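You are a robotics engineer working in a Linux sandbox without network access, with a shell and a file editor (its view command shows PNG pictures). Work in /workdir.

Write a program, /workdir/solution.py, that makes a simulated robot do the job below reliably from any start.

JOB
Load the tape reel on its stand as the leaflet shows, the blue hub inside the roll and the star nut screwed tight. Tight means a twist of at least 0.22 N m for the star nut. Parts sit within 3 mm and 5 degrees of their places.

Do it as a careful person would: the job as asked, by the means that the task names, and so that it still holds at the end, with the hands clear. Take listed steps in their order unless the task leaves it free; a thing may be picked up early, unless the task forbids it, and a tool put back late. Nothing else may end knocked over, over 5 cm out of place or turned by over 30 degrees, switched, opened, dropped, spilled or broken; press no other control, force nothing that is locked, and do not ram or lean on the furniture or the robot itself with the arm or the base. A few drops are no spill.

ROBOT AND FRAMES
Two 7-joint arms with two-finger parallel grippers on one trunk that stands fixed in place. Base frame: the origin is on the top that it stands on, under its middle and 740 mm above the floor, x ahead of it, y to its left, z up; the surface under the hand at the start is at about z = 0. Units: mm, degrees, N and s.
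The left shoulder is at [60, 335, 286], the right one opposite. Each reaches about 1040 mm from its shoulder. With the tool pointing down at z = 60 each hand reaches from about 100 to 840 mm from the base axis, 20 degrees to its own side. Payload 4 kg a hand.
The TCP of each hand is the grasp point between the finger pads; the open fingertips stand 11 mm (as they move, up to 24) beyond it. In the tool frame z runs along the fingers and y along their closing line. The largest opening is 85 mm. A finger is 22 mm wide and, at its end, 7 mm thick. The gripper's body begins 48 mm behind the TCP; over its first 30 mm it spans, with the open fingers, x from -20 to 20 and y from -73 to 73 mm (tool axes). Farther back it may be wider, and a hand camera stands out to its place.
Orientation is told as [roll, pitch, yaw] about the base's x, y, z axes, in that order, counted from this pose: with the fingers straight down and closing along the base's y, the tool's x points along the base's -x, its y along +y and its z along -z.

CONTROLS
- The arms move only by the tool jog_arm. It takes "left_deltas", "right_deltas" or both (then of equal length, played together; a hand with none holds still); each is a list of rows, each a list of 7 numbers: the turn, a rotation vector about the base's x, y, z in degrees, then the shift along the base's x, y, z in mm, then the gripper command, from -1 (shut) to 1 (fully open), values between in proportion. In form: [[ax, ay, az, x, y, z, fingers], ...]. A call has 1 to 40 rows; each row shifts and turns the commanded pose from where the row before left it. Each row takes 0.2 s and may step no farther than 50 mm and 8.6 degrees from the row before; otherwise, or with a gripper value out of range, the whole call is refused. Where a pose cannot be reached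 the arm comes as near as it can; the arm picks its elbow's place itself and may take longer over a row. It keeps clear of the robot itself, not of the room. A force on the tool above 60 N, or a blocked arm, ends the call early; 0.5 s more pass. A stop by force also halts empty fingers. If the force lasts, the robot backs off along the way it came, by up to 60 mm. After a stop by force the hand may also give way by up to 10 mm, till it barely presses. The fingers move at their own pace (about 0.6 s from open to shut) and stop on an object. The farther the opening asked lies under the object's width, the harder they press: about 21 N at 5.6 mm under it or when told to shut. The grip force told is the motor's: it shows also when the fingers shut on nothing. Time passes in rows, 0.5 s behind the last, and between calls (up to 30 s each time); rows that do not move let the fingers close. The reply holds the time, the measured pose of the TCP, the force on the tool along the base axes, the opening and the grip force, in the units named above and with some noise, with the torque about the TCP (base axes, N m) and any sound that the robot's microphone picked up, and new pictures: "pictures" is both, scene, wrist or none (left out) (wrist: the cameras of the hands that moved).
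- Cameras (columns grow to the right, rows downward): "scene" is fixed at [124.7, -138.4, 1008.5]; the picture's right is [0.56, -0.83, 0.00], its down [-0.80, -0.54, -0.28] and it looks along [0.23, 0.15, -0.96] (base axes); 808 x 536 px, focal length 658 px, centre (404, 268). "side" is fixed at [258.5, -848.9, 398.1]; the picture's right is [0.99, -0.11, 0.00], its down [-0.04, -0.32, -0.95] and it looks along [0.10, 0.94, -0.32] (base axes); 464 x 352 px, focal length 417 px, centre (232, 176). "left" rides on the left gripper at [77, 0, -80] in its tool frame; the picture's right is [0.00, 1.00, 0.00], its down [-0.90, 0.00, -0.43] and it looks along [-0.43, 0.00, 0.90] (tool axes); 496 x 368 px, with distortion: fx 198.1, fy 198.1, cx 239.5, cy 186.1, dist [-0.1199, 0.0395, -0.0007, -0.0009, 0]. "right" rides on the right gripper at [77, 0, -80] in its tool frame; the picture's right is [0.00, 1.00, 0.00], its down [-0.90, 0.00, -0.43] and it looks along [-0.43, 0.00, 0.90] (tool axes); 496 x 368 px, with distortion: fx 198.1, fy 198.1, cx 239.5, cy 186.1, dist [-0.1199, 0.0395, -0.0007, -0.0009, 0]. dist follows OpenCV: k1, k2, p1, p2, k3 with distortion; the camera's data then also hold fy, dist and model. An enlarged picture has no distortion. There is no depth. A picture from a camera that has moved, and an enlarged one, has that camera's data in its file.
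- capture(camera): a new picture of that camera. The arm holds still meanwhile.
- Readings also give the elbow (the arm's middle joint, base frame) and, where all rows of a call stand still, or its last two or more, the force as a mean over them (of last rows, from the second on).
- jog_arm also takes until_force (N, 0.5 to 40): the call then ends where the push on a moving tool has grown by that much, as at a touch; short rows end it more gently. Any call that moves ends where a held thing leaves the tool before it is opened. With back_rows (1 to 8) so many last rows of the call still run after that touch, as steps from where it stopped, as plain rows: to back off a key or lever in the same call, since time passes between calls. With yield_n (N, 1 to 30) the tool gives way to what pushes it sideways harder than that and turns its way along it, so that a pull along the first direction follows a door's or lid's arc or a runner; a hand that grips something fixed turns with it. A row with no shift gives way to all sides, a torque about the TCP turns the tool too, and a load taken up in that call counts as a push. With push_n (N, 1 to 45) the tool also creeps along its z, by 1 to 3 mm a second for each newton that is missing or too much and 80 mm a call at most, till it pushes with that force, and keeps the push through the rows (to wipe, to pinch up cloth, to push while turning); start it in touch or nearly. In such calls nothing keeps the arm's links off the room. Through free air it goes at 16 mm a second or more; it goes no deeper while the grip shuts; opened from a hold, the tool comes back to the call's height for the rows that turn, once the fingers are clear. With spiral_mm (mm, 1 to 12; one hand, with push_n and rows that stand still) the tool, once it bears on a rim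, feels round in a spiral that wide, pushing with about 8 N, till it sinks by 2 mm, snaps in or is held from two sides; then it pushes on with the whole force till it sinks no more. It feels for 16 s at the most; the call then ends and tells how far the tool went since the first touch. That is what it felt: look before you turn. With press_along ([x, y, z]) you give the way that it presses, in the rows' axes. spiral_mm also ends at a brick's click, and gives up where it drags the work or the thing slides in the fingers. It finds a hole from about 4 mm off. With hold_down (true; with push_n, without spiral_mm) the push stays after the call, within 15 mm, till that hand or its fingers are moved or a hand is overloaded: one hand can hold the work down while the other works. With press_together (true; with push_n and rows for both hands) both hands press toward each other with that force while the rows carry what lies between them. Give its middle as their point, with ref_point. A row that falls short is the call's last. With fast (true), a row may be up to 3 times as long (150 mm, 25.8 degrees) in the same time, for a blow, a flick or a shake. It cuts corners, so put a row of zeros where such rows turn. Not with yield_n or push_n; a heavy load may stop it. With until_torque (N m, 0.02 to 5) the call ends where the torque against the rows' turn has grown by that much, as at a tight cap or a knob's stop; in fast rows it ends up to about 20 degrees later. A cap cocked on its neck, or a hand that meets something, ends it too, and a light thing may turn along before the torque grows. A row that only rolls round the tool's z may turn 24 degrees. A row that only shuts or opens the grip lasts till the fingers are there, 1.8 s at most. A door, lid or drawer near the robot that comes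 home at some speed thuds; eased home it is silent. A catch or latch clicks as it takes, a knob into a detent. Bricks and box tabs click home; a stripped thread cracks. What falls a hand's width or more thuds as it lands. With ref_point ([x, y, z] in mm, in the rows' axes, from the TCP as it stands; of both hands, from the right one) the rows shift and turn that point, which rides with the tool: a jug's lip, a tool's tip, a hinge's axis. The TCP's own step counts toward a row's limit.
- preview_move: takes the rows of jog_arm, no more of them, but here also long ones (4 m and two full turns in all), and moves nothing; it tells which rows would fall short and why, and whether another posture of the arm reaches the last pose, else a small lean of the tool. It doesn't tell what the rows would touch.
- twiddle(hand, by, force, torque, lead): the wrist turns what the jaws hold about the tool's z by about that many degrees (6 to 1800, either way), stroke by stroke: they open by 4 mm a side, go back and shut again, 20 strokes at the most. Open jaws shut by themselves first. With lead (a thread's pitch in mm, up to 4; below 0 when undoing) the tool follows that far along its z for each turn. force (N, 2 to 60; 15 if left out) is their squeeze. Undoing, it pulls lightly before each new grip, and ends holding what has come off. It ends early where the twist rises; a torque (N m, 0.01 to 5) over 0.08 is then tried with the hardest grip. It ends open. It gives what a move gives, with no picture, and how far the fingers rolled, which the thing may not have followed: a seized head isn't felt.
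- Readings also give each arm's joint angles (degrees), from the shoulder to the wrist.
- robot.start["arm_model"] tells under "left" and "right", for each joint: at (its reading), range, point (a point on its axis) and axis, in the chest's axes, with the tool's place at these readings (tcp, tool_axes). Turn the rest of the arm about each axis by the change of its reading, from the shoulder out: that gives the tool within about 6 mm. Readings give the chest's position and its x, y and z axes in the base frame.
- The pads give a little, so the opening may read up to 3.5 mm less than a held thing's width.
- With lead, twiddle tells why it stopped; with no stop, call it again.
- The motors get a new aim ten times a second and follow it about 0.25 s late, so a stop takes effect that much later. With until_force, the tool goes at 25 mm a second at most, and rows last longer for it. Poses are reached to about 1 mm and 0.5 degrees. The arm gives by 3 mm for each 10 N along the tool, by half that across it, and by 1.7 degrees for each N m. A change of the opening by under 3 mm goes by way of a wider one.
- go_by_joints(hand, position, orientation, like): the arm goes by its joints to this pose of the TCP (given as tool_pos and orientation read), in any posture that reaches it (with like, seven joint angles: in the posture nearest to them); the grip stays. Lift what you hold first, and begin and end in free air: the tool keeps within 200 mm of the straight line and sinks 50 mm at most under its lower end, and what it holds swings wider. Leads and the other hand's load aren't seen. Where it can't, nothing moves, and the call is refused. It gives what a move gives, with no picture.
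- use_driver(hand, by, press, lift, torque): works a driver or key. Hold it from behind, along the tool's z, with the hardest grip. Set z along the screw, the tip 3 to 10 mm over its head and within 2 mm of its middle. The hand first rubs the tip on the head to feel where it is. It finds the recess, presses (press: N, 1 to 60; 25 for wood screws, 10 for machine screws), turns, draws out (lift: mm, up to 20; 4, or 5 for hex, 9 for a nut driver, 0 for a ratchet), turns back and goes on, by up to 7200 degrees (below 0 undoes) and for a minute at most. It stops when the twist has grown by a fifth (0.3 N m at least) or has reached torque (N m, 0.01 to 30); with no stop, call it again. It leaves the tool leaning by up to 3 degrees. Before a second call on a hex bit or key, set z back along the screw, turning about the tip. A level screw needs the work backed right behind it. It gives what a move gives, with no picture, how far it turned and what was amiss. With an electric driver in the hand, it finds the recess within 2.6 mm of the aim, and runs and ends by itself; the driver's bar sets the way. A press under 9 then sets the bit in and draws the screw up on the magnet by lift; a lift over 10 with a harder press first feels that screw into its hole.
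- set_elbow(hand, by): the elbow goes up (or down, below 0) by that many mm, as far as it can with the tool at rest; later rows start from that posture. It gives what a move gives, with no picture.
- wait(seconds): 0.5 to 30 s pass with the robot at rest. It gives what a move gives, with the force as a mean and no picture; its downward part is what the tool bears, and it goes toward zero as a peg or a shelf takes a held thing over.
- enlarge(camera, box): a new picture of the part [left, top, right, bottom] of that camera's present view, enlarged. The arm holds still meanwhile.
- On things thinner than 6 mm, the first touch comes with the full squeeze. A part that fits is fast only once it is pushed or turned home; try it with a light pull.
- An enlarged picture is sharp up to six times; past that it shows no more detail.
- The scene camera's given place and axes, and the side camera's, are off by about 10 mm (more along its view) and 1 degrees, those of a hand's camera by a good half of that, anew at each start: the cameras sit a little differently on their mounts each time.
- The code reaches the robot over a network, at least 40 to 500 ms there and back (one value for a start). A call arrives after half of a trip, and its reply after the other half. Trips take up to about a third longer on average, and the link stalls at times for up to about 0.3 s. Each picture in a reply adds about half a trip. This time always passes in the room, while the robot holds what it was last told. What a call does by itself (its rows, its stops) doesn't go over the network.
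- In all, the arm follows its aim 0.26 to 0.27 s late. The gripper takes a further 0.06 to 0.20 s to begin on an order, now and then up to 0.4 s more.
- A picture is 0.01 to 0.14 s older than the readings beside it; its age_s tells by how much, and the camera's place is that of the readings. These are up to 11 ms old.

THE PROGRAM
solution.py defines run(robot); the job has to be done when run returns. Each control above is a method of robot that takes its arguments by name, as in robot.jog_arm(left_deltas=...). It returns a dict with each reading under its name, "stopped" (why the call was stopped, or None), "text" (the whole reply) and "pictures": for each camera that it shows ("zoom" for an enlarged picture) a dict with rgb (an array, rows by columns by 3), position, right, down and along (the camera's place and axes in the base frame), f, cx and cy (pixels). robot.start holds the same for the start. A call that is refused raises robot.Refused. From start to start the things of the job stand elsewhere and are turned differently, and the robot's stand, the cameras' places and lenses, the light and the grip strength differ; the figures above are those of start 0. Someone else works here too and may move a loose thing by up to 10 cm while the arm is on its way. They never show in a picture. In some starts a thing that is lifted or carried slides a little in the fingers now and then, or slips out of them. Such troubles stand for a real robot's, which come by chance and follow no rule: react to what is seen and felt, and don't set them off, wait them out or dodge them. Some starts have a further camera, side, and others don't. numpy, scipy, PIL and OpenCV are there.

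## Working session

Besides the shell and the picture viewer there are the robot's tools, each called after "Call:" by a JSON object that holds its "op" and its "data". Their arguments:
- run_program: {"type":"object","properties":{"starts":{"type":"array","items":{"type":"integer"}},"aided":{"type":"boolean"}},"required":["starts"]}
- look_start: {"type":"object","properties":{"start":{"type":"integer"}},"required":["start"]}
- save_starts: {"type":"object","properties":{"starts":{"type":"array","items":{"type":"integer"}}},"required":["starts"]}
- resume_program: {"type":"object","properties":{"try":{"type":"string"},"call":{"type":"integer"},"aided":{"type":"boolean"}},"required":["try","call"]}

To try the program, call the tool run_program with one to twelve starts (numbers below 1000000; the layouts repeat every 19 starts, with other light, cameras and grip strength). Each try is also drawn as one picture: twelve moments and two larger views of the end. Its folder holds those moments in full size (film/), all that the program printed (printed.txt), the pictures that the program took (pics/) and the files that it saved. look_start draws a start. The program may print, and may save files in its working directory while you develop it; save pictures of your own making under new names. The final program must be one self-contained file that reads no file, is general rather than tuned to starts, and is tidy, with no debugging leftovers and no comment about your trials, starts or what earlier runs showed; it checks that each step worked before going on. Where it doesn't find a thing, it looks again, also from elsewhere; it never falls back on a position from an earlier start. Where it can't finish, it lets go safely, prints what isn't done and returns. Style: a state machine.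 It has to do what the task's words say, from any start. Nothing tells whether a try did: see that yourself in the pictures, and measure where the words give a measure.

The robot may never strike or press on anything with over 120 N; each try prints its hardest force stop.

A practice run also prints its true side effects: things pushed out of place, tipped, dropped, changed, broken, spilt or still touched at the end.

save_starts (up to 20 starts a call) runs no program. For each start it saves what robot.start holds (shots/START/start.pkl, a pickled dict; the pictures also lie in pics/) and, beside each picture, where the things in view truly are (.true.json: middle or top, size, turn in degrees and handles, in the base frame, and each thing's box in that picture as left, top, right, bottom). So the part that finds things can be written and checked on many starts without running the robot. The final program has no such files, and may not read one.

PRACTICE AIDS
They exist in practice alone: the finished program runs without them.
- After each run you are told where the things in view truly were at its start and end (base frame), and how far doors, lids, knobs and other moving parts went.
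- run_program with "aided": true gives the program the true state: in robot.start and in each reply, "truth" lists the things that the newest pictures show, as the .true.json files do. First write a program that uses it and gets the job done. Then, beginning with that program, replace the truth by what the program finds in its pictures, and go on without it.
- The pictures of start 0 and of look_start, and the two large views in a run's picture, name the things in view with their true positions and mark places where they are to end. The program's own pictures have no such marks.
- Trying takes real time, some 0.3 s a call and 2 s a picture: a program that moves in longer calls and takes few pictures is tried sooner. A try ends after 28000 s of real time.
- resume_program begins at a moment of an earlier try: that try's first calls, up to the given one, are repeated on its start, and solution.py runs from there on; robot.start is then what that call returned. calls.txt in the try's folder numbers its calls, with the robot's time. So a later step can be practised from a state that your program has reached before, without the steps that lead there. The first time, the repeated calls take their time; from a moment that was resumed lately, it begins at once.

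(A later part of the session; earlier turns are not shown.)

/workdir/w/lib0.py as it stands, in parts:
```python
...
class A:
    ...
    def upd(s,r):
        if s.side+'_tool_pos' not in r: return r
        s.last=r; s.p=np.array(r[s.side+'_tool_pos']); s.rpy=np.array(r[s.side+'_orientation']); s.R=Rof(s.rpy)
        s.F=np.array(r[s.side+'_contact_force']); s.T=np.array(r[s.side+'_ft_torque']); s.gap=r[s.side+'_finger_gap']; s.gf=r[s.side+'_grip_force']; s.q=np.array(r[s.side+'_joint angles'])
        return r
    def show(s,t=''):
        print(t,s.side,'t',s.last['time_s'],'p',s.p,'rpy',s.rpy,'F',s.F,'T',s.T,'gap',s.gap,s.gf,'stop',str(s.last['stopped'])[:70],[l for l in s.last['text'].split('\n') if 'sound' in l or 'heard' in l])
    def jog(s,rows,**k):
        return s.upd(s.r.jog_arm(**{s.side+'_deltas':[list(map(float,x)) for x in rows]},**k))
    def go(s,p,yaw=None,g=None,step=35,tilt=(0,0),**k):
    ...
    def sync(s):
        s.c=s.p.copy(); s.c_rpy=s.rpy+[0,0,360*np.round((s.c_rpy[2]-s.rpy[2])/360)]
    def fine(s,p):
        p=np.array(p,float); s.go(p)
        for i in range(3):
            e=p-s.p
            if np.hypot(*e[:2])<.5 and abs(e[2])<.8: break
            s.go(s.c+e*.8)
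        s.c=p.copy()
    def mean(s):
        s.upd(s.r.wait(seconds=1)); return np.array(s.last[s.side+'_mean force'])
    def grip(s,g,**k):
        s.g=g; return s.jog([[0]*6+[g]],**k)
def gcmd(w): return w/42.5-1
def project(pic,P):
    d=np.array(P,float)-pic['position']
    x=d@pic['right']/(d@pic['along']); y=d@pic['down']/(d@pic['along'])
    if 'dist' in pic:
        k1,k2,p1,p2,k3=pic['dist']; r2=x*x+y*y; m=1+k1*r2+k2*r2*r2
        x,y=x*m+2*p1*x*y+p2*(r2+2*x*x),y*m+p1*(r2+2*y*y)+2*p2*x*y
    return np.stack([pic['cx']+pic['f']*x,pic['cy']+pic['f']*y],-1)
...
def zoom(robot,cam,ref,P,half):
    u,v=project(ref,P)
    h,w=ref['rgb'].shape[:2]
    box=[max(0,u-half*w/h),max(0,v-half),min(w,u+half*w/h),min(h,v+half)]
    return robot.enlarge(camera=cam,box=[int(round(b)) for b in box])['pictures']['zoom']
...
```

Call:
{"op": "run_program", "data": {"starts": [0]}}

```text
start 0: the program ran to its end; ended at 152 s after 84 calls; force stops 0; side effects: none; picture: runs/008_start0/film.png
truly, at the start (base frame, mm): cork brake ring middle [434.0, 265.0, 5.0], turned 2.0 degrees; grey flange middle [141.0, 116.0, 8.0], turned 73.0 degrees; fresh tape roll middle [445.0, 114.0, 10.0], turned 163.0 degrees; blue core hub middle [428.0, -29.0, 17.0], turned -91.0 degrees; white flange middle [331.0, -289.0, 8.0], turned -20.0 degrees; thrust collar middle [220.0, -46.0, 6.0], turned 100.0 degrees; star nut middle [485.0, -113.0, 11.0], turned -89.0 degrees; leaflet middle [658.0, -108.0, 133.0], turned -87.0 degrees
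truly, at the end (base frame, mm): cork brake ring middle [434.0, 265.0, 5.0], turned 2.0 degrees; grey flange middle [141.0, 116.0, 8.0], turned 73.0 degrees; fresh tape roll middle [445.0, 114.0, 10.0], turned 163.0 degrees; blue core hub middle [428.0, -29.0, 17.0], turned -91.0 degrees; white flange middle [331.0, -289.0, 8.0], turned -20.0 degrees; thrust collar middle [220.0, -46.0, 6.0], turned 100.0 degrees; star nut middle [485.0, -113.0, 11.0], turned -89.0 degrees
park left t 7.8 p [260.1 319.9 380.4] rpy [  0.2  -0.1 175.6] F [-1.2 -0.3 -0.2] T [0. 0. 0.] gap 85.5 0.1 stop None []
[  3.4 -15.7   0.8 105.9   0.   89.9   1.7] [-54.2, 338.6, 690.7] time_s: 7.8
left_tool_pos: [260.1, 319.9, 380.4]
left_orientation: [0.2, -0.1, 175.6]
left_contact_force: [-1.2, -0.3, -0.2]
left_ft_torque: [0.04, 0.
park right t 15.8 p [ 260.3 -319.7  379.6] rpy [   0.1    0.2 -175.5] F [-0.3 -0.4 -0.2] T [-0.  0. -0.] gap 85.2 0.0 stop None []
[  3.  -15.9   0.2 106.1   0.1  89.5   1.7] [-53.3, -342.9, 693.8] 
right arrive [ 1.4 -1.  40.5] [  17.8   15.1  -25.4  112.3    7.9   54.3 -106.9]
 corr [-1.7 -0.8] [0.3 1.7] [-0.8 -0.3] [0.4 0.3] [ 0.2 -0.4] [-0.5 -0.7]
 down [0.7 0.3 0.4] [-0.4  0.1  0.7] [0.4 0.3 0.6] [-0.3  0.   0.1] [ 0.2 -0.4  1.9]
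right arrive [ 1.5 -0.1 40. ] [ -3.1  22.5 -55.  111.1  21.7  57.9   0.2]
 corr [-2.  -0.5] [-0.3  0.3] [0.8 0.1] [-0.6  0.9] [-0.2  0. ] [-0.3 -0.5]
 down [ 0.6 -0.3  0.2] [-0.9  0.   1.8] [-0.3 -0.3  1.4] [-0.6  0.1  1.4] [ 0.1 -0.3  2.4]
right arrive [-0.4  1.1 40.9] [  7.1  17.8 -40.  111.5  13.6  55.7 -43. ]
 corr [-1.4 -0.6] [-1.1  1.2] [ 0.3 -0.5] [ 0.  -0.2] [0.6 0. ] [-0.6 -0.6]
 down [ 0.1 -0.9  2.2] [-0.7 -0.3  1.1] [-1.  -0.5  2.3] [-0.7  0.5  2.8] [-0.7 -1.2  3.9]
[-23.6 -16.5 -16.8 104.9  -4.9  90.9  11.9] [-53.7, -286.0, 691.1]
elbow [-23.5 -16.3 -17.1 104.8  -4.7  91.   11.6] [-52.8, -285.4, 687.6] [-0.8  0.6  4.1] None
left arrive [-0.2  0.5 38.3] [ 27.5  36.7 -18.7  77.1  12.1  67.7  26.9]
 corr [-0.5 -0.5] [ 0.9 -0.3] [-0.7  0.2] [-0.2 -0.3] [0.7 0.1] [ 0.8 -0. ]
 down [ 0.9 -0.2 -0.2] [-0.4 -0.  -0.2] [ 0.1  0.6 -1.4] [0.4 0.5 0.1] [ 0.6 -0.3  0.2]
left arrive [ 0.9 -0.  40.5] [ 42.2  35.4   7.2  76.9  -4.2  68.  -62.5]
 corr [-0.5  1.1] [ 1.7 -0.2] [ 0.9 -0.5] [-0.8  0. ] [0.1 0.3] [0.4 0.2]
 down [-0.8 -1.5 -0.2] [-1.  -0.   1.1] [-0.4 -0.8  1.1] [0.1 0.8 0.4] [ 0.6 -0.2  0.3]
left arrive [ 1.8  1.  39.7] [ 38.5  35.6   0.8  76.6  -0.1  68.  -39.6]
 corr [0.6 0.1] [-0.2 -1. ] [0.2 0.6] [-0.8 -0.1] [-0.5 -0.2] [0.3 0.2]
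 down [0.2 1.  0.7] [-0.3  0.3  2.3] [-1.5  0.4  1.5] [ 0.5 -0.3  2.7] [-0.8  0.1  1.3]
[ 19.4 -16.7  10.9 106.    3.3  90.   -4.7] [-53.1, 372.7, 689.8]
elbow [ 19.5 -16.6  10.8 106.    3.4  90.1  -4.8] [-50.6, 376.0, 687.6] [0.5 0.1 1.7] None
```

```bash
cd /workdir; d=$(ls -d runs/* | tail -1); cat $d/printed.txt | cut -c1-170 | head -12
```

```text
park left t 7.8 p [260.1 319.9 380.4] rpy [  0.2  -0.1 175.6] F [-1.2 -0.3 -0.2] T [0. 0. 0.] gap 85.5 0.1 stop None []
[  3.4 -15.7   0.8 105.9   0.   89.9   1.7] [-54.2, 338.6, 690.7] time_s: 7.8
left_tool_pos: [260.1, 319.9, 380.4]
left_orientation: [0.2, -0.1, 175.6]
left_contact_force: [-1.2, -0.3, -0.2]
left_ft_torque: [0.04, 0.
park right t 15.8 p [ 260.3 -319.7  379.6] rpy [   0.1    0.2 -175.5] F [-0.3 -0.4 -0.2] T [-0.  0. -0.] gap 85.2 0.0 stop None []
[  3.  -15.9   0.2 106.1   0.1  89.5   1.7] [-53.3, -342.9, 693.8] 
right arrive [ 1.4 -1.  40.5] [  17.8   15.1  -25.4  112.3    7.9   54.3 -106.9]
 corr [-1.7 -0.8] [0.3 1.7] [-0.8 -0.3] [0.4 0.3] [ 0.2 -0.4] [-0.5 -0.7]
 down [0.7 0.3 0.4] [-0.4  0.1  0.7] [0.4 0.3 0.6] [-0.3  0.   0.1] [ 0.2 -0.4  1.9]
right arrive [ 1.5 -0.1 40. ] [ -3.1  22.5 -55.  111.1  21.7  57.9   0.2]
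```

```bash
cd /workdir; awk '$2>203 && $2<207.5' runs/007_start0/calls.txt; cat w/lib0.py > solution.py; cat >> solution.py <<'E'
def run(robot):
    a=A(robot,'right'); S=np.array([332.2,-109.7]); a.g=-1
    a.sync(); a.show()
    a.fine([332.2,-111,129]); a.go([*a.c[:2],118],step=.7,until_force=3); a.show('in'); a.sync()
    a.go([*a.c[:2],98],step=1.5,until_force=4); a.show('seat'); a.sync()
    a.grip(gcmd(56)); a.go([*S,170]); c=np.array([485,-113.])
    a.go([*c,170],-89,g=gcmd(60)); a.go([*c,70]); a.fine([*c,45]); a.go([*c,32.5],step=3); a.grip(-1); a.grip(-1); a.show('nut')
    h=a.p[2]; off=c[1]-a.p[1]
    a.go([*c,150]); a.go([S[0],S[1]-off,150]); a.fine([S[0],S[1]-off,h+104]); a.show('over')
    a.go([*a.c[:2],h+92],step=.7,until_force=3); a.show('touch'); print(a.p[2]-h)
    print([t for t in robot.capture(camera='right')['truth'] if 'nut' in t['name'] or 'collar' in t['name']])
    robot.wait(seconds=.5)
E
```

```text
178 203.2 s jog_arm
179 204.0 s jog_arm
180 204.8 s jog_arm
181 204.8 s capture
182 204.9 s enlarge
183 205.1 s capture
184 206.7 s jog_arm
```

Call:
{"op": "resume_program", "data": {"try": "runs/007_start0", "call": 180, "aided": true}}

```text
start 0: the program ran to its end; ended at 230 s after 23 calls; force stops 0; side effects: reel nut is still touched; picture: runs/009_start0/film.png
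truly, at the start (base frame, mm): cork brake ring middle [434.0, 265.0, 5.0], turned 2.0 degrees; grey flange middle [141.0, 116.0, 8.0], turned 73.0 degrees; fresh tape roll middle [445.0, 114.0, 10.0], turned 163.0 degrees; blue core hub middle [428.0, -29.0, 17.0], turned -91.0 degrees; white flange middle [331.0, -289.0, 8.0], turned -20.0 degrees; thrust collar middle [220.0, -46.0, 6.0], turned 100.0 degrees; star nut middle [485.0, -113.0, 11.0], turned -89.0 degrees; leaflet middle [658.0, -108.0, 133.0], turned -87.0 degrees
truly, at the end (base frame, mm): cork brake ring middle [332.0, -110.0, 35.0], turned 3.0 degrees; grey flange middle [332.0, -110.0, 48.0], turned 73.0 degrees; fresh tape roll middle [332.0, -110.0, 53.0], turned 163.0 degrees; blue core hub middle [332.0, -110.0, 60.0], turned -90.0 degrees; white flange middle [332.0, -110.0, 71.0], turned -17.0 degrees; thrust collar middle [332.0, -110.0, 85.0], turned 104.0 degrees; star nut middle [333.0, -110.0, 111.0], turned -89.0 degrees; leaflet middle [658.0, -108.0, 133.0], turned -87.0 degrees; blue tape gun middle [266.0, 819.0, 29.0], turned 10.0 degrees
 right t 201.5 p [ 332.3 -109.6  130. ] rpy [  0.1  -0.1 -90. ] F [ 0.2 -0.6  0.4] T [ 0.02  0.01 -0.02] gap 43.0 20.7 stop None []
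in right t 207.7 p [ 331.8 -110.9  118.6] rpy [  0.2  -0.1 -90. ] F [ 0.3  0.  -0.1] T [-0.04  0.04 -0.02] gap 43.0 20.8 stop None []
seat right t 209.7 p [ 331.7 -110.6  110. ] rpy [  0.2  -0.2 -90.1] F [ 2.6 -1.1 -1.7] T [-0.01 -0.03  0.06] gap 43.0 20.1 stop stopped in row 7 (right hand): the force on the tool changed by as muc []
nut right t 222.2 p [ 484.6 -113.2   32.8] rpy [ -0.4   0.1 -89.1] F [-0.6 -0.4  0.6] T [0.   0.01 0.04] gap 42.7 20.9 stop None []
over right t 226.8 p [ 332.4 -109.5  137.2] rpy [ -0.4   0.1 -89.1] F [ 0.2  0.5 -1.1] T [-0.01 -0.01  0.01] gap 42.7 20.5 stop None []
touch right t 228.6 p [ 333.1 -110.1  133.6] rpy [ -0.6   0.1 -89.1] F [-3.1 -0.5 -0.5] T [-0.01  0.06 -0.03] gap 43.1 20.8 stop stopped in row 6 (right hand): the force on the tool changed by as muc []
100.8
[{'name': 'thrust collar', 'centre': [332.0, -110.0, 85.0], 'size': [44.0, 44.0, 12.0], 'yaw': 104.0, 'tilt': 0, 'foot_top_z': [79.0, 91.0]}, {'name': 'star nut', 'centre': [333.0, -110.0, 111.0], 'size': [48.0, 43.0, 21.0], 'yaw': -89.0, 'tilt': 3, 'foot_top_z': [99.0, 123.0]}]
```

```bash
cd /workdir; tail -5 runs/009_start0/calls.txt; cat w/lib0.py > solution.py; cat >> solution.py <<'E'
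def run(robot):
    a=A(robot,'right'); S=np.array([332.2,-109.7]); a.g=-1
    sw={'position': np.array([258.5, -848.9, 398.1]), 'right': np.array([0.9939, -0.1107, 0.0]), 'down': np.array([-0.0358, -0.3214, -0.9463]), 'along': np.array([0.1047, 0.9405, -0.3234]), 'f': 416.6, 'cx': 232.0, 'cy': 176.0,'rgb':np.zeros((352,464,3))}
    def tr():
        print('   ',[(t['centre'],t['yaw'],t['tilt'],t['foot_top_z']) for t in robot.capture(camera='right')['truth'] if 'nut' in t['name']])
    def extra(r): print('   ',[l for l in r['text'].split('\n') if not l.startswith(('left_','right_','chest','time_s'))])
    zoom(robot,'side',sw,[*S,100],25)
    for by in (120,360,720,1800):
        r=a.upd(robot.twiddle(hand='right',by=by,lead=1.75,torque=0.35,force=15)); a.show('tw %d'%by); extra(r); tr()
        zoom(robot,'side',sw,[*S,100],25)
E
```

```text
199 226.0 s jog_arm
200 226.8 s jog_arm
201 228.6 s jog_arm
202 228.6 s capture
203 229.8 s wait
```

Call:
{"op": "resume_program", "data": {"try": "runs/009_start0", "call": 203, "aided": true}}

```text
start 0: the program ran to its end; ended at 394 s after 13 calls; force stops 0; side effects: none; picture: runs/010_start0/film.png
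truly, at the start (base frame, mm): cork brake ring middle [434.0, 265.0, 5.0], turned 2.0 degrees; grey flange middle [141.0, 116.0, 8.0], turned 73.0 degrees; fresh tape roll middle [445.0, 114.0, 10.0], turned 163.0 degrees; blue core hub middle [428.0, -29.0, 17.0], turned -91.0 degrees; white flange middle [331.0, -289.0, 8.0], turned -20.0 degrees; thrust collar middle [220.0, -46.0, 6.0], turned 100.0 degrees; star nut middle [485.0, -113.0, 11.0], turned -89.0 degrees; leaflet middle [658.0, -108.0, 133.0], turned -87.0 degrees
truly, at the end (base frame, mm): grey flange middle [332.0, -110.0, 48.0], turned 73.0 degrees; fresh tape roll middle [332.0, -110.0, 53.0], turned 163.0 degrees; blue core hub middle [332.0, -110.0, 60.0], turned -91.0 degrees; white flange middle [331.0, -110.0, 71.0], turned -17.0 degrees; thrust collar middle [332.0, -110.0, 85.0], turned 104.0 degrees; star nut middle [332.0, -110.0, 101.0], turned -114.0 degrees; leaflet middle [658.0, -108.0, 133.0], turned -87.0 degrees; blue tape gun middle [266.0, 819.0, 29.0], turned 10.0 degrees
tw 120 right t 237.9 p [ 333.  -109.4  134.2] rpy [  0.   -0.3 151.1] F [-0.9  0.2  0.6] T [ 0.01 -0.03  0.02] gap 64.4 0.0 stop None []
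    ['fingers rolled: 120.0', 'strokes: 2']
    [([332.0, -110.0, 110.0], 151.0, 0, [99.0, 120.0])]
tw 360 right t 272.7 p [ 331.6 -109.8  133.1] rpy [ -0.4  -0.6 151.2] F [ 0.2 -0.9  0.3] T [-0.04  0.   -0.03] gap 64.4 0.0 stop None []
    ['fingers rolled: 360.0', 'strokes: 4']
    [([332.0, -110.0, 108.0], 151.0, 0, [97.0, 118.0])]
tw 720 right t 334.7 p [ 332.2 -109.9  129.6] rpy [ -0.2  -1.3 151.2] F [-1.   0.3 -0.8] T [-0.02 -0.01  0.  ] gap 64.4 0.0 stop None []
    ['fingers rolled: 720.0', 'strokes: 6']
    [([332.0, -110.0, 104.0], 151.0, 0, [94.0, 115.0])]
tw 1800 right t 393.5 p [ 332.2 -110.   127.4] rpy [  0.2  -1.2 126.5] F [0.6 0.2 0.9] T [0.   0.   0.02] gap 64.4 0.1 stop the twist at the wrist rose to the torque asked for []
    ['fingers rolled: 609.0', 'strokes: 6', 'stopped: the twist at the wrist rose to the torque asked for']
    [([332.0, -110.0, 101.0], -114.0, 0, [91.0, 112.0])]
```

```bash
cd /workdir; tail -4 runs/010_start0/calls.txt; cat w/lib0.py > solution.py; cat >> solution.py <<'E'
def run(robot):
    a=A(robot,'right'); 
    def tr():
        return [(t['centre'][2],t['yaw']) for t in robot.capture(camera='right')['truth'] if 'nut' in t['name']]
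    print(a.q)
    a.grip(-1); a.grip(-1); a.show('grip')
    for i in range(22):
        r=a.jog([[0,0,-2,0,0,0,-1],[0,0,0,0,0,0,-1],[0,0,0,0,0,0,-1]])
        print(i,a.rpy[2],a.T[2],a.gap,tr(),r['stopped'],[l for l in r['text'].split('\n') if not l.startswith(('left_','right_','chest','time_s'))])
E
```

```text
213 334.9 s enlarge
214 393.5 s twiddle
215 393.6 s capture
216 393.7 s enlarge
```

Call:
{"op": "resume_program", "data": {"try": "runs/010_start0", "call": 216, "aided": true}}

```text
start 0: the program ran to its end; ended at 427 s after 46 calls; force stops 0; side effects: reel nut is still touched; picture: runs/011_start0/film.png
truly, at the start (base frame, mm): cork brake ring middle [434.0, 265.0, 5.0], turned 2.0 degrees; grey flange middle [141.0, 116.0, 8.0], turned 73.0 degrees; fresh tape roll middle [445.0, 114.0, 10.0], turned 163.0 degrees; blue core hub middle [428.0, -29.0, 17.0], turned -91.0 degrees; white flange middle [331.0, -289.0, 8.0], turned -20.0 degrees; thrust collar middle [220.0, -46.0, 6.0], turned 100.0 degrees; star nut middle [485.0, -113.0, 11.0], turned -89.0 degrees; leaflet middle [658.0, -108.0, 133.0], turned -87.0 degrees
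truly, at the end (base frame, mm): grey flange middle [332.0, -110.0, 48.0], turned 73.0 degrees; fresh tape roll middle [332.0, -110.0, 53.0], turned 163.0 degrees; blue core hub middle [332.0, -110.0, 60.0], turned -91.0 degrees; white flange middle [331.0, -110.0, 71.0], turned -17.0 degrees; thrust collar middle [332.0, -110.0, 85.0], turned 99.0 degrees; star nut middle [332.0, -110.0, 101.0], turned -140.0 degrees; leaflet middle [658.0, -108.0, 133.0], turned -87.0 degrees; blue tape gun middle [266.0, 819.0, 29.0], turned 10.0 degrees
 -0.8 126.9] F [0.2 0.1 0. ] T [ 0.    0.06 -0.03] gap 43.7 20.8 stop None []
0 125.6 0.34 43.7 [(101.0, -114.0)] None ["right joints allow a turn about the tool's z of: [160.0, -340.0]"]
1 123.8 0.34 43.7 [(101.0, -116.0)] None ["right joints allow a turn about the tool's z of: [150.0, -340.0]"]
2 121.8 0.31 43.7 [(101.0, -118.0)] None ["right joints allow a turn about the tool's z of: [150.0, -350.0]"]
3 119.7 0.34 43.7 [(101.0, -120.0)] None ["right joints allow a turn about the tool's z of: [150.0, -350.0]"]
4 117.7 0.36 43.7 [(101.0, -122.0)] None ["right joints allow a turn about the tool's z of: [150.0, -350.0]"]
5 115.5 0.37 43.7 [(101.0, -124.0)] None ["right joints allow a turn about the tool's z of: [150.0, -350.0]"]
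6 114.0 0.45 43.7 [(101.0, -125.0)] None ["right joints allow a turn about the tool's z of: [140.0, -360.0]"]
7 111.8 0.48 43.7 [(101.0, -127.0)] None ["right joints allow a turn about the tool's z of: [140.0, -360.0]"]
8 109.9 0.45 43.7 [(101.0, -129.0)] None ["right joints allow a turn about the tool's z of: [140.0, -360.0]"]
9 108.0 0.37 44.0 [(101.0, -131.0)] None ["right joints allow a turn about the tool's z of: [140.0, -360.0]"]
10 105.9 0.49 44.0 [(101.0, -133.0)] None ["right joints allow a turn about the tool's z of: [140.0, -360.0]"]
11 104.0 0.32 44.0 [(101.0, -134.0)] None ["right joints allow a turn about the tool's z of: [130.0, -360.0]"]
12 102.3 0.54 44.0 [(101.0, -136.0)] None ["right joints allow a turn about the tool's z of: [130.0, -360.0]"]
13 99.9 0.5 44.4 [(101.0, -137.0)] None ["right joints allow a turn about the tool's z of: [130.0, -360.0]"]
14 98.1 0.54 45.0 [(101.0, -137.0)] None ["right joints allow a turn about the tool's z of: [130.0, -360.0]"]
15 95.7 0.41 45.3 [(101.0, -138.0)] None ["right joints allow a turn about the tool's z of: [130.0, -360.0]"]
16 93.9 0.45 45.8 [(101.0, -138.0)] None ["right joints allow a turn about the tool's z of: [120.0, -360.0]"]
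17 91.8 0.39 46.1 [(101.0, -139.0)] None ["right joints allow a turn about the tool's z of: [120.0, -360.0]"]
18 89.9 0.42 46.1 [(101.0, -139.0)] None ["right joints allow a turn about the tool's z of: [120.0, -360.0]"]
19 88.0 0.35 46.3 [(101.0, -140.0)] None ["right joints allow a turn about the tool's z of: [120.0, -360.0]"]
20 86.0 0.37 46.3 [(101.0, -140.0)] None ["right joints allow a turn about the tool's z of: [120.0, -360.0]"]
21 83.9 0.29 46.9 [(101.0, -140.0)] None ["right joints allow a turn about the tool's z of: [110.0, -360.0]"]
```

```bash
cd /workdir; cat > w/d.py <<'E'
exec(open('w/lib0.py').read())
import json,collections
st=collections.defaultdict(list)
spec={'cork':(15,10),'grey':(42,3),'roll':(49,20),'hub':(27,20),'white':(61,3),'collar':(14,12),'nut':(13,21)}
def feat(c):
    c=c+8.; return np.stack([np.log(c[...,2]/c[...,0]),np.log(c[...,2]/c[...,1]),np.log(c.mean(-1))],-1)
for i in range(19):
    s=pickle.load(open(f'shots/{i}/start.pkl','rb'))
    for cam in ('scene','left','right'):
        p=s['pictures'][cam]; f=feat(cv2.blur(p['rgb'].astype(np.float32),(3,3)))
        m=(f[...,0]>.2)&(f[...,1]>0)&(f[...,1]<.35)&(f[...,2]>4)
        ref=np.median(f[m],0); st['table'].append(ref)
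        st['tabhi'].append(np.percentile(f[m],97,axis=0)-ref)
        for t in json.load(open(f'shots/{i}/pics/000_{cam}.true.json'))['things']:
            k=[k for k in spec if k in t['name']]
            if not k: continue
            r,z=spec[k[0]]; l,tp,rr,b=t['box']; H,W=f.shape[:2]
            if l<3 or tp<3 or rr>W-3 or b>H-3: continue
            c=np.array([t['centre'][0],t['centre'][1],z]); an=np.arange(24)*np.pi/12
            uv=project(p,c+r*np.c_[np.cos(an),np.sin(an),0*an])
            uv+=np.array([(l+rr)/2,(tp+b)/2])-project(p,t['centre'])
            uv=np.clip(uv.round().astype(int),0,[W-1,H-1])
            x=np.median(f[uv[:,1],uv[:,0]],0)
            st[k[0]].append(np.r_[x-ref,x[0]/ref[0]])
for k,v in st.items():
    v=np.array(v); print(k,len(v)); print(np.percentile(v,[0,5,15,50,85,95,100],axis=0).T)
E
python3 w/d.py
```

```text
Traceback (most recent call last):
  File "/workdir/w/d.py", line 17, in <module>
    r,z=spec[k[0]]; l,tp,rr,b=t['box']; H,W=f.shape[:2]
                              ~^^^^^^^
KeyError: 'box'
```

```bash
cd /workdir; sed -i "s/if not k: continue/if not k or 'box' not in t: continue/" w/d.py; python3 w/d.py
```

```text
table 57
[[0.32 0.34 0.36 0.41 0.47 0.53 0.56]
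 [0.1  0.11 0.13 0.15 0.18 0.19 0.2 ]
 [4.75 4.82 4.88 4.98 5.09 5.17 5.3 ]]
tabhi 57
[[0.04 0.05 0.05 0.06 0.07 0.1  0.1 ]
 [0.02 0.02 0.02 0.02 0.03 0.03 0.04]
 [0.1  0.13 0.16 0.2  0.24 0.28 0.29]]
cork 51
[[-1.07 -1.06 -1.06 -1.05 -1.02 -1.   -0.95]
 [-0.52 -0.51 -0.51 -0.5  -0.5  -0.49 -0.44]
 [-0.21 -0.1   0.01  0.06  0.09  0.13  0.15]
 [-2.15 -2.08 -1.85 -1.56 -1.27 -1.03 -0.89]]
grey 34
[[-0.43 -0.41 -0.4  -0.38 -0.37 -0.37 -0.36]
 [-0.16 -0.14 -0.13 -0.13 -0.12 -0.12 -0.12]
 [-0.11 -0.06  0.01  0.09  0.17  0.22  0.25]
 [-0.24 -0.19 -0.1   0.06  0.2   0.24  0.29]]
roll 51
[[-1.3  -1.29 -1.26 -1.16 -0.99 -0.89 -0.43]
 [-0.15 -0.03 -0.03 -0.    0.02  0.03  0.04]
 [-0.21 -0.11 -0.06  0.07  0.12  0.16  0.19]
 [-2.78 -2.4  -2.18 -1.76 -1.29 -1.11 -0.08]]
hub 49
[[ 0.05  0.14  0.2   0.36  0.53  0.55  0.57]
 [ 0.16  0.22  0.25  0.3   0.35  0.36  0.37]
 [-0.4  -0.3  -0.25 -0.16 -0.03  0.04  0.13]
 [ 1.11  1.32  1.48  1.84  2.34  2.49  2.69]]
white 43
[[-0.46 -0.45 -0.44 -0.42 -0.31 -0.23 -0.14]
 [-0.18 -0.17 -0.17 -0.16 -0.11 -0.09 -0.05]
 [-0.14 -0.1  -0.04  0.36  0.51  0.55  0.57]
 [-0.29 -0.22 -0.13  0.03  0.25  0.46  0.67]]
collar 48
[[-0.49 -0.48 -0.47 -0.46 -0.41 -0.39 -0.37]
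 [-0.21 -0.21 -0.2  -0.18 -0.16 -0.15 -0.13]
 [-0.08 -0.02  0.05  0.27  0.54  0.57  0.68]
 [-0.37 -0.3  -0.22 -0.07  0.03  0.1   0.16]]
nut 52
[[-0.45 -0.43 -0.43 -0.41 -0.35 -0.27 -0.25]
 [-0.16 -0.16 -0.16 -0.15 -0.13 -0.11 -0.09]
 [-1.15 -1.12 -1.02 -0.82 -0.55 -0.4   0.16]
 [-0.23 -0.21 -0.14  0.03  0.23  0.3   0.47]]
```

```bash
cd /workdir; cat > w/p1.py <<'E'
"""Load the tape reel on its stand and tighten the star nut.

Lengths are in mm, angles in degrees and forces in N, all in the base frame.
"""
from dataclasses import dataclass

import cv2
import numpy as np
from scipy.optimize import least_squares
from scipy.spatial.transform import Rotation

# --------------------------------------------------------------------- the work

PLATE_HALF = (60.0, 45.0)      # half length and half width of the stand's plate
PLATE_TOP = 12.0
SOCKET_HALF = (50.0, 35.0)     # the sockets of its four screws
SOCKET_Z = 14.0
SPINDLE_TOP = 100.5
THREAD_PITCH = 1.75


@dataclass(frozen=True)
class Part:
    name: str
    colour: str
    face: tuple        # inner radius, outer radius and height of its main face
    radius: float
    height: float
    rims: tuple        # (radius, height) of the circles on its upper side
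    wall: tuple        # foot and top of its outer wall
    width: float       # opening of the fingers that hold it
    tip: float         # height of the fingertips over its underside
    seat: float        # height of its underside on the stand
    bore: float        # height over its underside at which it meets its guide
    guide: float       # top of what guides it


CORK = Part("cork ring", "cork", (9, 22, 10), 24, 10, ((24, 10), (6.8, 10)), (0, 10), 48, 3.0, 30, 0, SPINDLE_TOP)
GREY = Part("grey flange", "pale", (22, 63, 3), 66, 16, ((15, 16), (7, 16)), (0, 3), 30, 5.5, 40, 0, SPINDLE_TOP)
ROLL = Part("tape roll", "red", (43, 54, 20), 56, 20, ((56, 20), (41, 20)), (0, 20), 53, 4.0, 43, 0, 0)
HUB = Part("blue hub", "blue", (17, 35, 20), 37.5, 34, ((15, 34), (7, 34)), (0, 20), 30, 23.0, 43, 14, SPINDLE_TOP)
WHITE = Part("white flange", "pale", (58, 64, 3), 66, 16, ((22, 16), (16, 16)), (0, 3), 44, 5.5, 63, 0, 77)
COLLAR = Part("thrust collar", "pale", (9, 20, 12), 22, 12, ((22, 12), (7, 12)), (0, 12), 44, 2.5, 79, 0, SPINDLE_TOP)
NUT = Part("star nut", "neutral", (8, 18, 18), 24, 21, ((6.5, 21),), (8, 20), 43, 9.0, 91, 0, SPINDLE_TOP)
ORDER = (CORK, GREY, ROLL, HUB, WHITE, COLLAR, NUT)
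LOBE_CIRCLE, LOBE_RADIUS = 17.5, 6.5
WINDOW_CIRCLE, WINDOW_RADIUS = 45.0, 11.0


def unit(angle):
    a = np.radians(angle)
    return np.stack([np.cos(a), np.sin(a)], -1)


def azimuth(v):
    return float(np.degrees(np.arctan2(v[1], v[0])))


def at(xy, z):
    xy = np.asarray(xy, float)[..., :2]
    return np.concatenate([xy, np.broadcast_to(np.asarray(z, float), xy.shape[:-1])[..., None]], -1)


def norm(v):
    return float(np.linalg.norm(v))


def turn(rotvec):
    return Rotation.from_rotvec(rotvec, degrees=True).as_matrix()


# ----------------------------------------------------------------------- vision

class View:
    """A picture with its camera; colours are told against the table's blue."""

    def __init__(self, picture, mount=np.zeros(7), on_hand=False):
        self.rgb = picture["rgb"].astype(np.float32)
        self.given = (np.array(picture["position"], float),
                      np.stack([picture["right"], picture["down"], picture["along"]], 1),
                      float(picture["f"]))
        self.centre = np.array([picture["cx"], picture["cy"]]) - 0.5
        self.dist = picture.get("dist")
        self.on_hand = on_hand
        self.remount(mount)
        soft = cv2.GaussianBlur(self.rgb, (0, 0), 0.8) + 8
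        red, green, blue = cv2.split(np.log(soft))
        tint = cv2.merge([blue - red, blue - green, np.log(soft.mean(2))])
        bluish = (tint[..., 0] > 0.22) & (tint[..., 1] > 0.03) & (tint[..., 1] < 0.3) & (tint[..., 2] > 4)
        table = np.median(tint[bluish], 0) if bluish.mean() > 0.02 else (0.41, 0.15, 5.0)
        self.tint = tint - np.float32(table)

    def remount(self, mount):
        """Correct the given camera by a shift, a turn and a scale of its focal length."""
        position, axes, f = self.given
        self.position = position + axes @ mount[:3]
        self.axes = axes @ turn(mount[3:6])
        self.f = f * (1 + mount[6] / 100)

    def slopes(self, points):
        local = (np.asarray(points, float) - self.position) @ self.axes
        return local[..., :2] / np.maximum(local[..., 2:], 1e-3)

    def project(self, points):
        s = np.clip(self.slopes(points), -3, 3)
        if self.dist is not None:
            k1, k2, p1, p2, k3 = self.dist
            x, y = s[..., 0], s[..., 1]
            r2 = x * x + y * y
            gain = 1 + r2 * (k1 + r2 * (k2 + r2 * k3))
            s = np.stack([x * gain + 2 * p1 * x * y + p2 * (r2 + 2 * x * x),
                          y * gain + 2 * p2 * x * y + p1 * (r2 + 2 * y * y)], -1)
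        return self.centre + self.f * s

    def shows(self, points, fingers=True):
        """Which points lie in the picture, and not behind the hand's open fingers."""
        pixels = self.project(points)
        size = np.array(self.rgb.shape[1::-1])
        inside = np.all((pixels > 1) & (pixels < size - 2), -1)
        if self.on_hand and fingers:
            s = self.slopes(points)
            inside &= ~((s[..., 1] > 0.13) & (np.abs(s[..., 0]) > 0.32)) & (s[..., 1] < 0.65)
        return inside

    def scale(self, point):
        """Pixels for each mm at that point."""
        return self.f / max((np.asarray(point) - self.position) @ self.axes[:, 2], 1.0)

    def sample(self, image, pixels):
        pixels = pixels.astype(np.float32)
        return cv2.remap(image, pixels[..., 0], pixels[..., 1], cv2.INTER_LINEAR, borderMode=cv2.BORDER_REPLICATE)

    def colours(self, points):
        """For each colour class, which of the points (a 2-D array of them) show it."""
        u, v, light = np.moveaxis(self.sample(self.tint, self.project(points)), -1, 0)
        neutral = (u < -0.21) & (u > -0.72) & (v > -0.36) & (v < 0.02)
        classes = {"table": (u >= -0.21) & (v < 0.12) & (v > -0.13) & (light > -0.75),
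                   "blue": (u > -0.05) & (v >= 0.12),
                   "red": (u <= -0.65) & (v > -0.24),
                   "cork": (u <= -0.72) & (v <= -0.3),
                   "neutral": neutral | ((light < -0.75) & (u < 0) & (u > -0.72)),
                   "pale": neutral & (light > -0.45)}
        seen = self.shows(points)
        return {name: (mask & seen).astype(np.float32) for name, mask in classes.items()}


def ground_grid(centre, half, pitch):
    steps = np.arange(-half, half + pitch / 2, pitch)
    return np.stack(np.meshgrid(centre[0] + steps, centre[1] + steps, indexing="ij"), -1)


def spread(image, kernel):
    """The mean of an image under a kernel, at every place."""
    return cv2.filter2D(image, -1, (kernel / kernel.sum()).astype(np.float32), borderType=cv2.BORDER_CONSTANT)


def ring_mean(image, inner, outer, pitch):
    r = np.linalg.norm(ground_grid((0, 0), np.ceil(outer / pitch) * pitch, pitch), axis=-1)
    return spread(image, (r >= inner) & (r <= outer))


def ring(centre, radius, z, count=72):
    return at(np.asarray(centre)[:2] + radius * unit(np.arange(count) * 360 / count), z)


def sixfold(values):
    """Strength and angle of the pattern that repeats six times round a ring of values."""
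    wave = np.fft.rfft(values)[6] * 2 / len(values)
    return abs(wave), -np.degrees(np.angle(wave)) / 6


def outline(part, pose, eye):
    """Points on a part's visible edges, their tangents, and which lie on its silhouette.

    pose is [x, y, z, tilt about x, tilt about y, yaw] of the middle of its underside.
    """
    rot = turn([pose[3], pose[4], 0]) @ turn([0, 0, pose[5]])
    eye = rot.T @ (eye - pose[:3])
    pieces = []

    def arc(centre, radius, angles, z=None):
        out = unit(angles)
        xy = np.asarray(centre) + radius * out
        silhouette = z is None
        if silhouette:
            z = np.where(np.sum((eye[:2] - xy) * out, 1) > 0, *part.wall)
        pieces.append(np.c_[at(xy, z), -out[:, 1], out[:, 0], np.zeros(len(xy)), np.full(len(xy), silhouette)])

    for radius, z in part.rims:
        arc((0, 0), radius, np.arange(0, 360, 6.0 if radius > 10 else 9.0), z)
    if part is NUT:
        for lobe in range(0, 360, 60):
            arc(LOBE_CIRCLE * unit(lobe), LOBE_RADIUS, lobe + np.arange(-60, 61, 10.0))
    elif part in (GREY, HUB, WHITE):
        arc((0, 0), part.radius, np.arange(0, 360, 4.0))
    if part is WHITE:
        for window in range(0, 360, 60):
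            arc(WINDOW_CIRCLE * unit(window), WINDOW_RADIUS, np.arange(0, 360, 20.0), part.wall[1])
    local = np.vstack(pieces)
    return local[:, :3], local[:, 3:6], local[:, 6] > 0


def placed(points, pose):
    return points @ (turn([pose[3], pose[4], 0]) @ turn([0, 0, pose[5]])).T + pose[:3]


def find_edges(view, points, tangents, silhouette, reach):
    """The strongest edge within reach (mm) across each point: its pixel, normal and validity."""
    pixels = view.project(points)
    along = view.project(points + 0.1 * tangents) - pixels
    along /= np.linalg.norm(along, axis=1, keepdims=True) + 1e-9
    normals = along[:, ::-1] * (1, -1)
    span = max(reach * view.scale(points.mean(0)), 2.0)
    steps = np.linspace(-span - 1, span + 1, 2 * int(2 * span + 2) + 1)
    line = pixels[:, None] + steps[None, :, None] * normals[:, None]
    profile = sum(view.sample(view.tint, line + side * along[:, None]) for side in (-1.5, 0, 1.5)) / 3
    change = profile[:, 2:] - profile[:, :-2]
    weights = np.where(silhouette[:, None], (1.0, 1.0, 0.5), (0.7, 0.7, 1.0))
    strength = np.linalg.norm(change * weights[:, None], axis=2)
    steps = steps[1:-1]
    left, mid, right = strength[:, :-2], strength[:, 1:-1], strength[:, 2:]
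    peaks = np.where((mid >= left) & (mid > right), mid, 0) * np.exp(-0.5 * (steps[1:-1] / span) ** 2)
    rows, best = np.arange(len(points)), peaks.argmax(1)
    a, b, c = left[rows, best], mid[rows, best], right[rows, best]
    shift = steps[best + 1] + (steps[1] - steps[0]) * np.clip(0.5 * (a - c) / (a - 2 * b + c - 1e-9), -1, 1)
    return pixels + shift[:, None] * normals, normals, peaks[rows, best] > 0.012


def fit_outline(view, part, pose, slack, reaches, hidden=None):
    """Move a part's outline onto the picture's edges.

    slack tells how far each number of the pose may stray (0: not at all).
    Returns the pose and the share of the outline that lies on an edge.
    """
    start, pose, slack = np.array(pose, float), np.array(pose, float), np.array(slack, float)
    free = slack > 0
    share = 0.0
    for reach in reaches:
        local, tangents, silhouette = outline(part, pose, view.position)
        points = placed(local, pose)
        scale = view.scale(points.mean(0))
        seen = view.shows(points, fingers=hidden is None)
        if hidden is not None:
            seen &= ~hidden(points)
        pixels, normals, found = find_edges(view, points, placed(tangents, pose) - pose[:3], silhouette, reach)
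        use = seen & found
        if use.sum() < 15:
            return start, 0.0

        def misfit(values):
            pose[free] = values
            gaps = np.sum((view.project(placed(local[use], pose)) - pixels[use]) * normals[use], 1)
            return np.r_[gaps / scale, 0.3 * (values - start[free]) / slack[free]]

        result = least_squares(misfit, pose[free], loss="cauchy", f_scale=max(reach / 4, 0.5 / scale), max_nfev=15)
        gaps = misfit(result.x)[:use.sum()]
        share = np.sum(np.abs(gaps) < max(0.7, 0.8 / scale)) / max(seen.sum(), 0.6 * len(seen))
    return pose, float(share)


def find_part(view, part, centre, half):
    """The best match for a part that lies on the table near centre: (pose, quality) or None."""
    inner, outer, z = part.face
    pitch = 2.0 if half > 200 else 1.0
    grid = ground_grid(centre, half + part.radius + 20, pitch)
    colours = view.colours(at(grid, z))
    own, table = colours[part.colour], colours["table"]
    fill = ring_mean(own, inner, outer, pitch)
    around = ring_mean(table, part.radius + 5, part.radius + 16, pitch)
    score = fill + 0.3 * around - 0.5 * ring_mean(own, part.radius + 2, part.radius + 9, pitch)
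    valid = (fill > 0.6) & (around > 0.35) & (np.abs(grid - centre[:2]).max(-1) <= half)
    if part in (GREY, WHITE):
        windows = ring_mean(table, WINDOW_CIRCLE - 6, WINDOW_CIRCLE + 6, pitch)
        valid &= (windows < 0.12) if part is GREY else (windows > 0.2) & (windows < 0.6)
    score[~valid] = 0
    matches = []
    for _ in range(4):
        index = np.unravel_index(score.argmax(), score.shape)
        if score[index] < 0.6:
            break
        pose, share = refine_part(view, part, grid[index])
        if share > 0.55:
            matches.append((pose, share * score[index] / 1.3))
        score[np.linalg.norm(grid - grid[index], axis=-1) < part.radius + 10] = 0
    return max(matches, key=lambda match: match[1], default=None)


def refine_part(view, part, xy, z=0.0):
    """Fit a level part that lies near xy; the share is 0 if it is another part."""
    pose = np.array([xy[0], xy[1], z, 0, 0, 0.0])
    slack = [30, 30, 0, 0, 0, 30 if part in (NUT, WHITE) else 0]
    if part is WHITE:
        pose[5] = sixfold(view.sample(view.tint, view.project(ring(xy, WINDOW_CIRCLE, z + 3)[None]))[0, :, 0])[1]
    if part is NUT:
        pose[5] = sixfold(view.colours(ring(xy, 22, z + 15)[None])["neutral"][0])[1]
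    pose, share = fit_outline(view, part, pose, slack, (5, 3, 1.5, 1.2))
    if part in (NUT, COLLAR):
        face = np.stack([ring(pose, r, z + part.face[2]) for r in (12, 16, 19)])
        light = view.sample(view.tint, view.project(face))[..., 2]
        if (np.percentile(light, 8) < -0.38) != (part is NUT):
            share = 0.0
    return pose, share


def find_stand(view, centre, half):
    """The stand's plate by its pale rectangle on the table: (x, y, yaw, quality) or None."""
    pitch = 3.0
    grid = ground_grid(centre, half + 90, pitch)
    colours = view.colours(at(grid, PLATE_TOP))
    offsets = ground_grid((0, 0), 90, pitch)
    best = (0, 0, 0, 0)
    for yaw in range(0, 180, 6):
        beyond = np.maximum(np.abs(offsets @ unit(yaw)) - PLATE_HALF[0], np.abs(offsets @ unit(yaw + 90)) - PLATE_HALF[1])
        rim = spread(colours["pale"], (beyond < -2) & (beyond > -16))
        corners = spread(colours["pale"], (beyond < -2) & (np.linalg.norm(offsets, axis=-1) > 58))
        around = spread(colours["table"], (beyond > 3) & (beyond < 14))
        score = np.minimum(rim, corners) * (0.3 + 0.7 * around)
        index = np.unravel_index(score.argmax(), score.shape)
        if score[index] > best[3]:
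            best = (*grid[index], yaw, score[index])
    return np.array(best) if best[3] > 0.68 else None


def socket_points(stand):
    signs = np.array([(1, 1), (1, -1), (-1, -1), (-1, 1)]) * SOCKET_HALF
    return at(stand[:2] + signs[:, :1] * unit(stand[2]) + signs[:, 1:] * unit(stand[2] + 90), SOCKET_Z)


def find_sockets(view, stand):
    """The pixels of the dark sockets in the stand's screws, by their index."""
    found = {}
    pitch = 0.25
    for index, point in enumerate(socket_points(stand)):
        if not view.shows(point):
            continue
        grid = at(ground_grid(point, 13, pitch), SOCKET_Z)
        light = view.sample(view.tint, view.project(grid))[..., 2]
        depth = ring_mean(light, 2.8, 4.0, pitch) - ring_mean(light, 0, 2.0, pitch)
        depth[np.linalg.norm(grid - point, axis=-1) > 7.5] = 0
        if depth.max() < 0.2:
            continue
        middle = grid[np.unravel_index(depth.argmax(), depth.shape)]
        for _ in range(3):
            r = np.linalg.norm(grid - middle, axis=-1)
            level = np.exp(light)
            floor, head = np.median(level[r < 1.2]), np.percentile(level[(r > 2.8) & (r < 3.8)], 30)
            weight = np.clip((head - level) / max(head - floor, 1e-3) - 0.3, 0, 0.4) * (r < 3.3) + 1e-9
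            middle = np.tensordot(weight, grid, 2) / weight.sum()
        found[index] = view.project(middle)
    return found


def calibrate(sightings, stand):
    """The hand camera's mount and the stand's place that best explain the sockets seen.

    Returns them with the typical misfit in mm.
    """
    spreads = np.array([6, 6, 6, 0.7, 0.7, 0.7, 0.3])

    def misfit(values):
        points = socket_points(values[7:])
        gaps = []
        for view, sockets in sightings:
            view.remount(values[:7])
            gaps += [(view.project(points[i]) - pixel) / view.scale(points[i]) for i, pixel in sockets.items()]
        return np.r_[np.ravel(gaps), 0.08 * values[:7] / spreads]

    result = least_squares(misfit, np.r_[np.zeros(7), stand[:3]])
    result = least_squares(misfit, result.x, loss="cauchy", f_scale=0.25)
    return result.x[:7], result.x[7:], float(np.percentile(np.abs(misfit(result.x)[:-7]), 80))
E
cat > w/e.py <<'E'
exec(open('w/p1.py').read())
import pickle,json,time,collections
np.set_printoptions(precision=2,suppress=True,linewidth=200)
key={CORK:'cork',GREY:'grey',ROLL:'roll',HUB:'hub',WHITE:'white',COLLAR:'collar',NUT:'nut'}
t0=time.time()
for i in range(19):
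    s=pickle.load(open(f'shots/{i}/start.pkl','rb'))
    T=json.load(open(f'shots/{i}/pics/000_scene.true.json'))['things']
    for cam in ('scene','left','right'):
        v=View(s['pictures'][cam],on_hand=cam!='scene'); o=''
        for p in ORDER:
            m=find_part(v,p,np.array([500,100.]),600)
            t=[t for t in T if key[p] in t['name']][0]
            if m is None: o+='     --    '
            else:
                e=norm(m[0][:2]-t['centre'][:2]); o+=' %s%4.0f/%.2f'%('!' if e>45 else ' ',e,m[1])
        st=find_stand(v,np.array([450,50.]),400)
        print('%2d %-5s'%(i,cam),o,st)
print(time.time()-t0)
E
python3 w/e.py
```

```text
 0 scene     24/0.98    21/0.78    20/0.62    18/0.71     --        16/0.72    17/0.90 [320.   -98.    90.     0.99]
 0 left       4/0.87     --         4/0.92     4/0.70     --         --         --     [ 326.   -107.     90.      0.96]
 0 right      --         --         7/0.47     4/0.65     --         --         --     [ 335.   -110.     90.      0.93]
 1 scene      7/0.89    11/0.63     9/0.60     5/0.63     6/0.56     9/0.67     9/0.86 [338.   196.    90.     0.99]
 1 left       4/0.66     3/0.68     2/0.79     --         --         4/0.60     --     [332.   193.    90.     0.99]
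 1 right      7/0.77     --         8/0.70     --         6/0.45     6/0.58     6/0.60 [332.   181.    90.     0.99]
 2 scene      9/0.97    10/0.79    11/0.66    10/0.73     8/0.67     8/0.67    10/0.81 [455. -14.   0.   1.]
 2 left       4/0.72     --         5/0.84     5/0.50     --         --         4/0.56 [461.   -17.     0.     0.98]
 2 right      5/0.54     --         --         --         --         --         --     [458.   -17.     0.     0.98]
 3 scene     14/0.89    14/0.68     --        14/0.67    16/0.86    14/0.94    16/0.64 [317.  94.  90.   1.]
 3 left       8/0.76     --         6/0.69     --        20/0.68    13/0.74     --     [338.  97.  90.   1.]
 3 right      4/0.83     --         5/0.53     --         9/0.55     --         6/0.87 [329.    88.    90.     0.96]
 4 scene     32/0.85     --        31/0.68     --        40/0.68    36/0.62    34/0.83 [338.   127.    90.     0.88]
 4 left       8/0.61     8/0.68     6/0.89     --         --         8/0.62     --     [335.   100.    90.     0.94]
 4 right      6/0.62     --         6/0.83     --         --         5/0.60     --     [326.    85.    90.     0.98]
 5 scene     34/0.93    33/0.59     --         --        38/0.57    34/0.60    34/0.92 None
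 5 left      16/0.68     --         --         --         --        21/0.74     --     [458.     1.     0.     0.98]
 5 right     18/0.60     --        18/0.52     9/0.65     --        15/0.63     --     [461.  -5.   0.   1.]
 6 scene     14/0.71    13/0.73    14/0.85    17/0.41    16/0.61    14/0.61    15/0.56 [473. -17.   0.   1.]
 6 left       7/0.72     --         --         --         --         3/0.64     --     [455.   -20.     0.     0.98]
 6 right     10/0.66     --        12/0.49     --         --         8/0.62     8/0.77 [449.   -17.     0.     0.98]
 7 scene     16/0.62     --        19/0.83     --        19/0.66    14/0.59     --     [320. 100.  90.   1.]
 7 left       4/0.78     --        11/0.68     --         --         --         --     [341.    97.    90.     0.99]
 7 right      7/0.70     --         8/0.89     --        10/0.80     --         --     [335.    94.    90.     0.96]
 8 scene      5/0.87    12/0.35     9/0.70     8/0.68     3/0.57     7/0.86 !  63/0.51 [326.    88.    90.     0.99]
 8 left       --         2/0.77     5/0.42     --         --         --         6/0.73 [332.    82.    90.     0.99]
 8 right     11/0.76    17/0.64    12/0.70     --         6/0.62    10/0.56     --     [341.    91.    90.     0.98]
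 9 scene     13/0.83     --        18/0.88     --        11/0.83    13/0.62     --     [287.   127.    90.     0.99]
 9 left       4/0.87     5/0.74     7/0.70     8/0.70     --        10/0.75     8/0.55 [284.   136.    90.     0.99]
 9 right      4/0.65     --         6/0.70     5/0.55     1/0.76     3/0.62     4/0.87 [284.   133.    90.     0.99]
10 scene      2/0.92     4/0.71     3/0.84     2/0.59     --         --         4/0.80 [536.  19.   0.   1.]
10 left      10/0.79    21/0.61     --        14/0.56     7/0.46     9/0.64     7/0.65 None
10 right      7/0.75     --         --         --         4/0.71     2/0.61     --     None
11 scene      8/0.89    10/0.66     6/0.85     6/0.55     2/0.84     6/0.86     4/0.81 [326.    85.    90.     0.99]
11 left       --        10/0.59    12/0.76     --         --         --         --     [344.  97.  90.   1.]
11 right      --         --         --         --         --         --         --     [329.    97.    90.     0.94]
12 scene      --         --        23/0.53    16/0.67    12/0.79    16/0.59 ! 218/0.46 [473.    -2.     0.     0.94]
12 left       6/0.73 ! 657/0.50     4/0.97    10/0.47     --         --         --     [452. -20.   0.   1.]
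12 right      1/0.78     --         --         --         --         3/0.66     --     [458.   -23.     0.     0.98]
13 scene     16/0.91     --        13/0.90     --        17/0.73    11/0.60    15/0.74 [341.  97.  90.   1.]
13 left       5/0.63     3/0.74     5/0.56     5/0.55     7/0.59     6/0.60     5/0.60 [332.  85.  90.   1.]
13 right      --         --         5/0.71     --         4/0.76     3/0.58     --     [335.    91.    90.     0.98]
14 scene     14/0.96     --        14/0.80     --         9/0.86    18/0.74    11/0.59 [323.   178.    90.     0.95]
14 left       --         --        10/0.91     8/0.50     --        11/0.88     --     [326.   184.    90.     0.88]
14 right      9/0.69     --         --         4/0.53     --        11/0.71     --     [326.   193.    90.     0.93]
15 scene     10/0.90     --        17/0.36    11/0.57     9/0.61    15/0.66     --     [452. -11.   0.   1.]
15 left       2/0.68     --         --        10/0.48     --         8/0.70    12/0.64 [461. -14.   0.   1.]
15 right      8/0.80 ! 610/0.50     4/0.61     7/0.40    11/0.59     4/0.73     --     [464. -11.   0.   1.]
16 scene     19/0.77    21/0.49    20/0.53    18/0.63    18/0.68    18/0.54     --     [443.   -11.     0.     0.98]
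16 left       4/0.69     --         --         --         4/0.54     2/0.74     --     [455.   -17.     0.     0.98]
16 right      6/0.73     --         4/0.66     --         --         5/0.68     --     [455.   -20.     0.     0.98]
17 scene     25/0.83     --        23/0.84     --         9/0.83    15/0.64     --     [470.   -38.     0.     0.94]
17 left      11/0.69 ! 667/0.41     6/0.62     --         --         --         --     [455.    -8.     0.     0.92]
17 right      7/0.80     --        10/0.51     5/0.68     --         4/0.72     --     [458.   -17.     0.     0.92]
18 scene     11/0.88    12/0.74    14/0.72    13/0.69    15/0.70    16/0.74    12/0.81 [530.    16.     0.     0.95]
18 left      11/0.75     --         --         --         --         9/0.65     8/0.72 None
18 right      6/0.58     4/0.73     6/0.62     5/0.51     7/0.74     7/0.59     --     [533.    10.     0.     0.82]
458.743212223053
```

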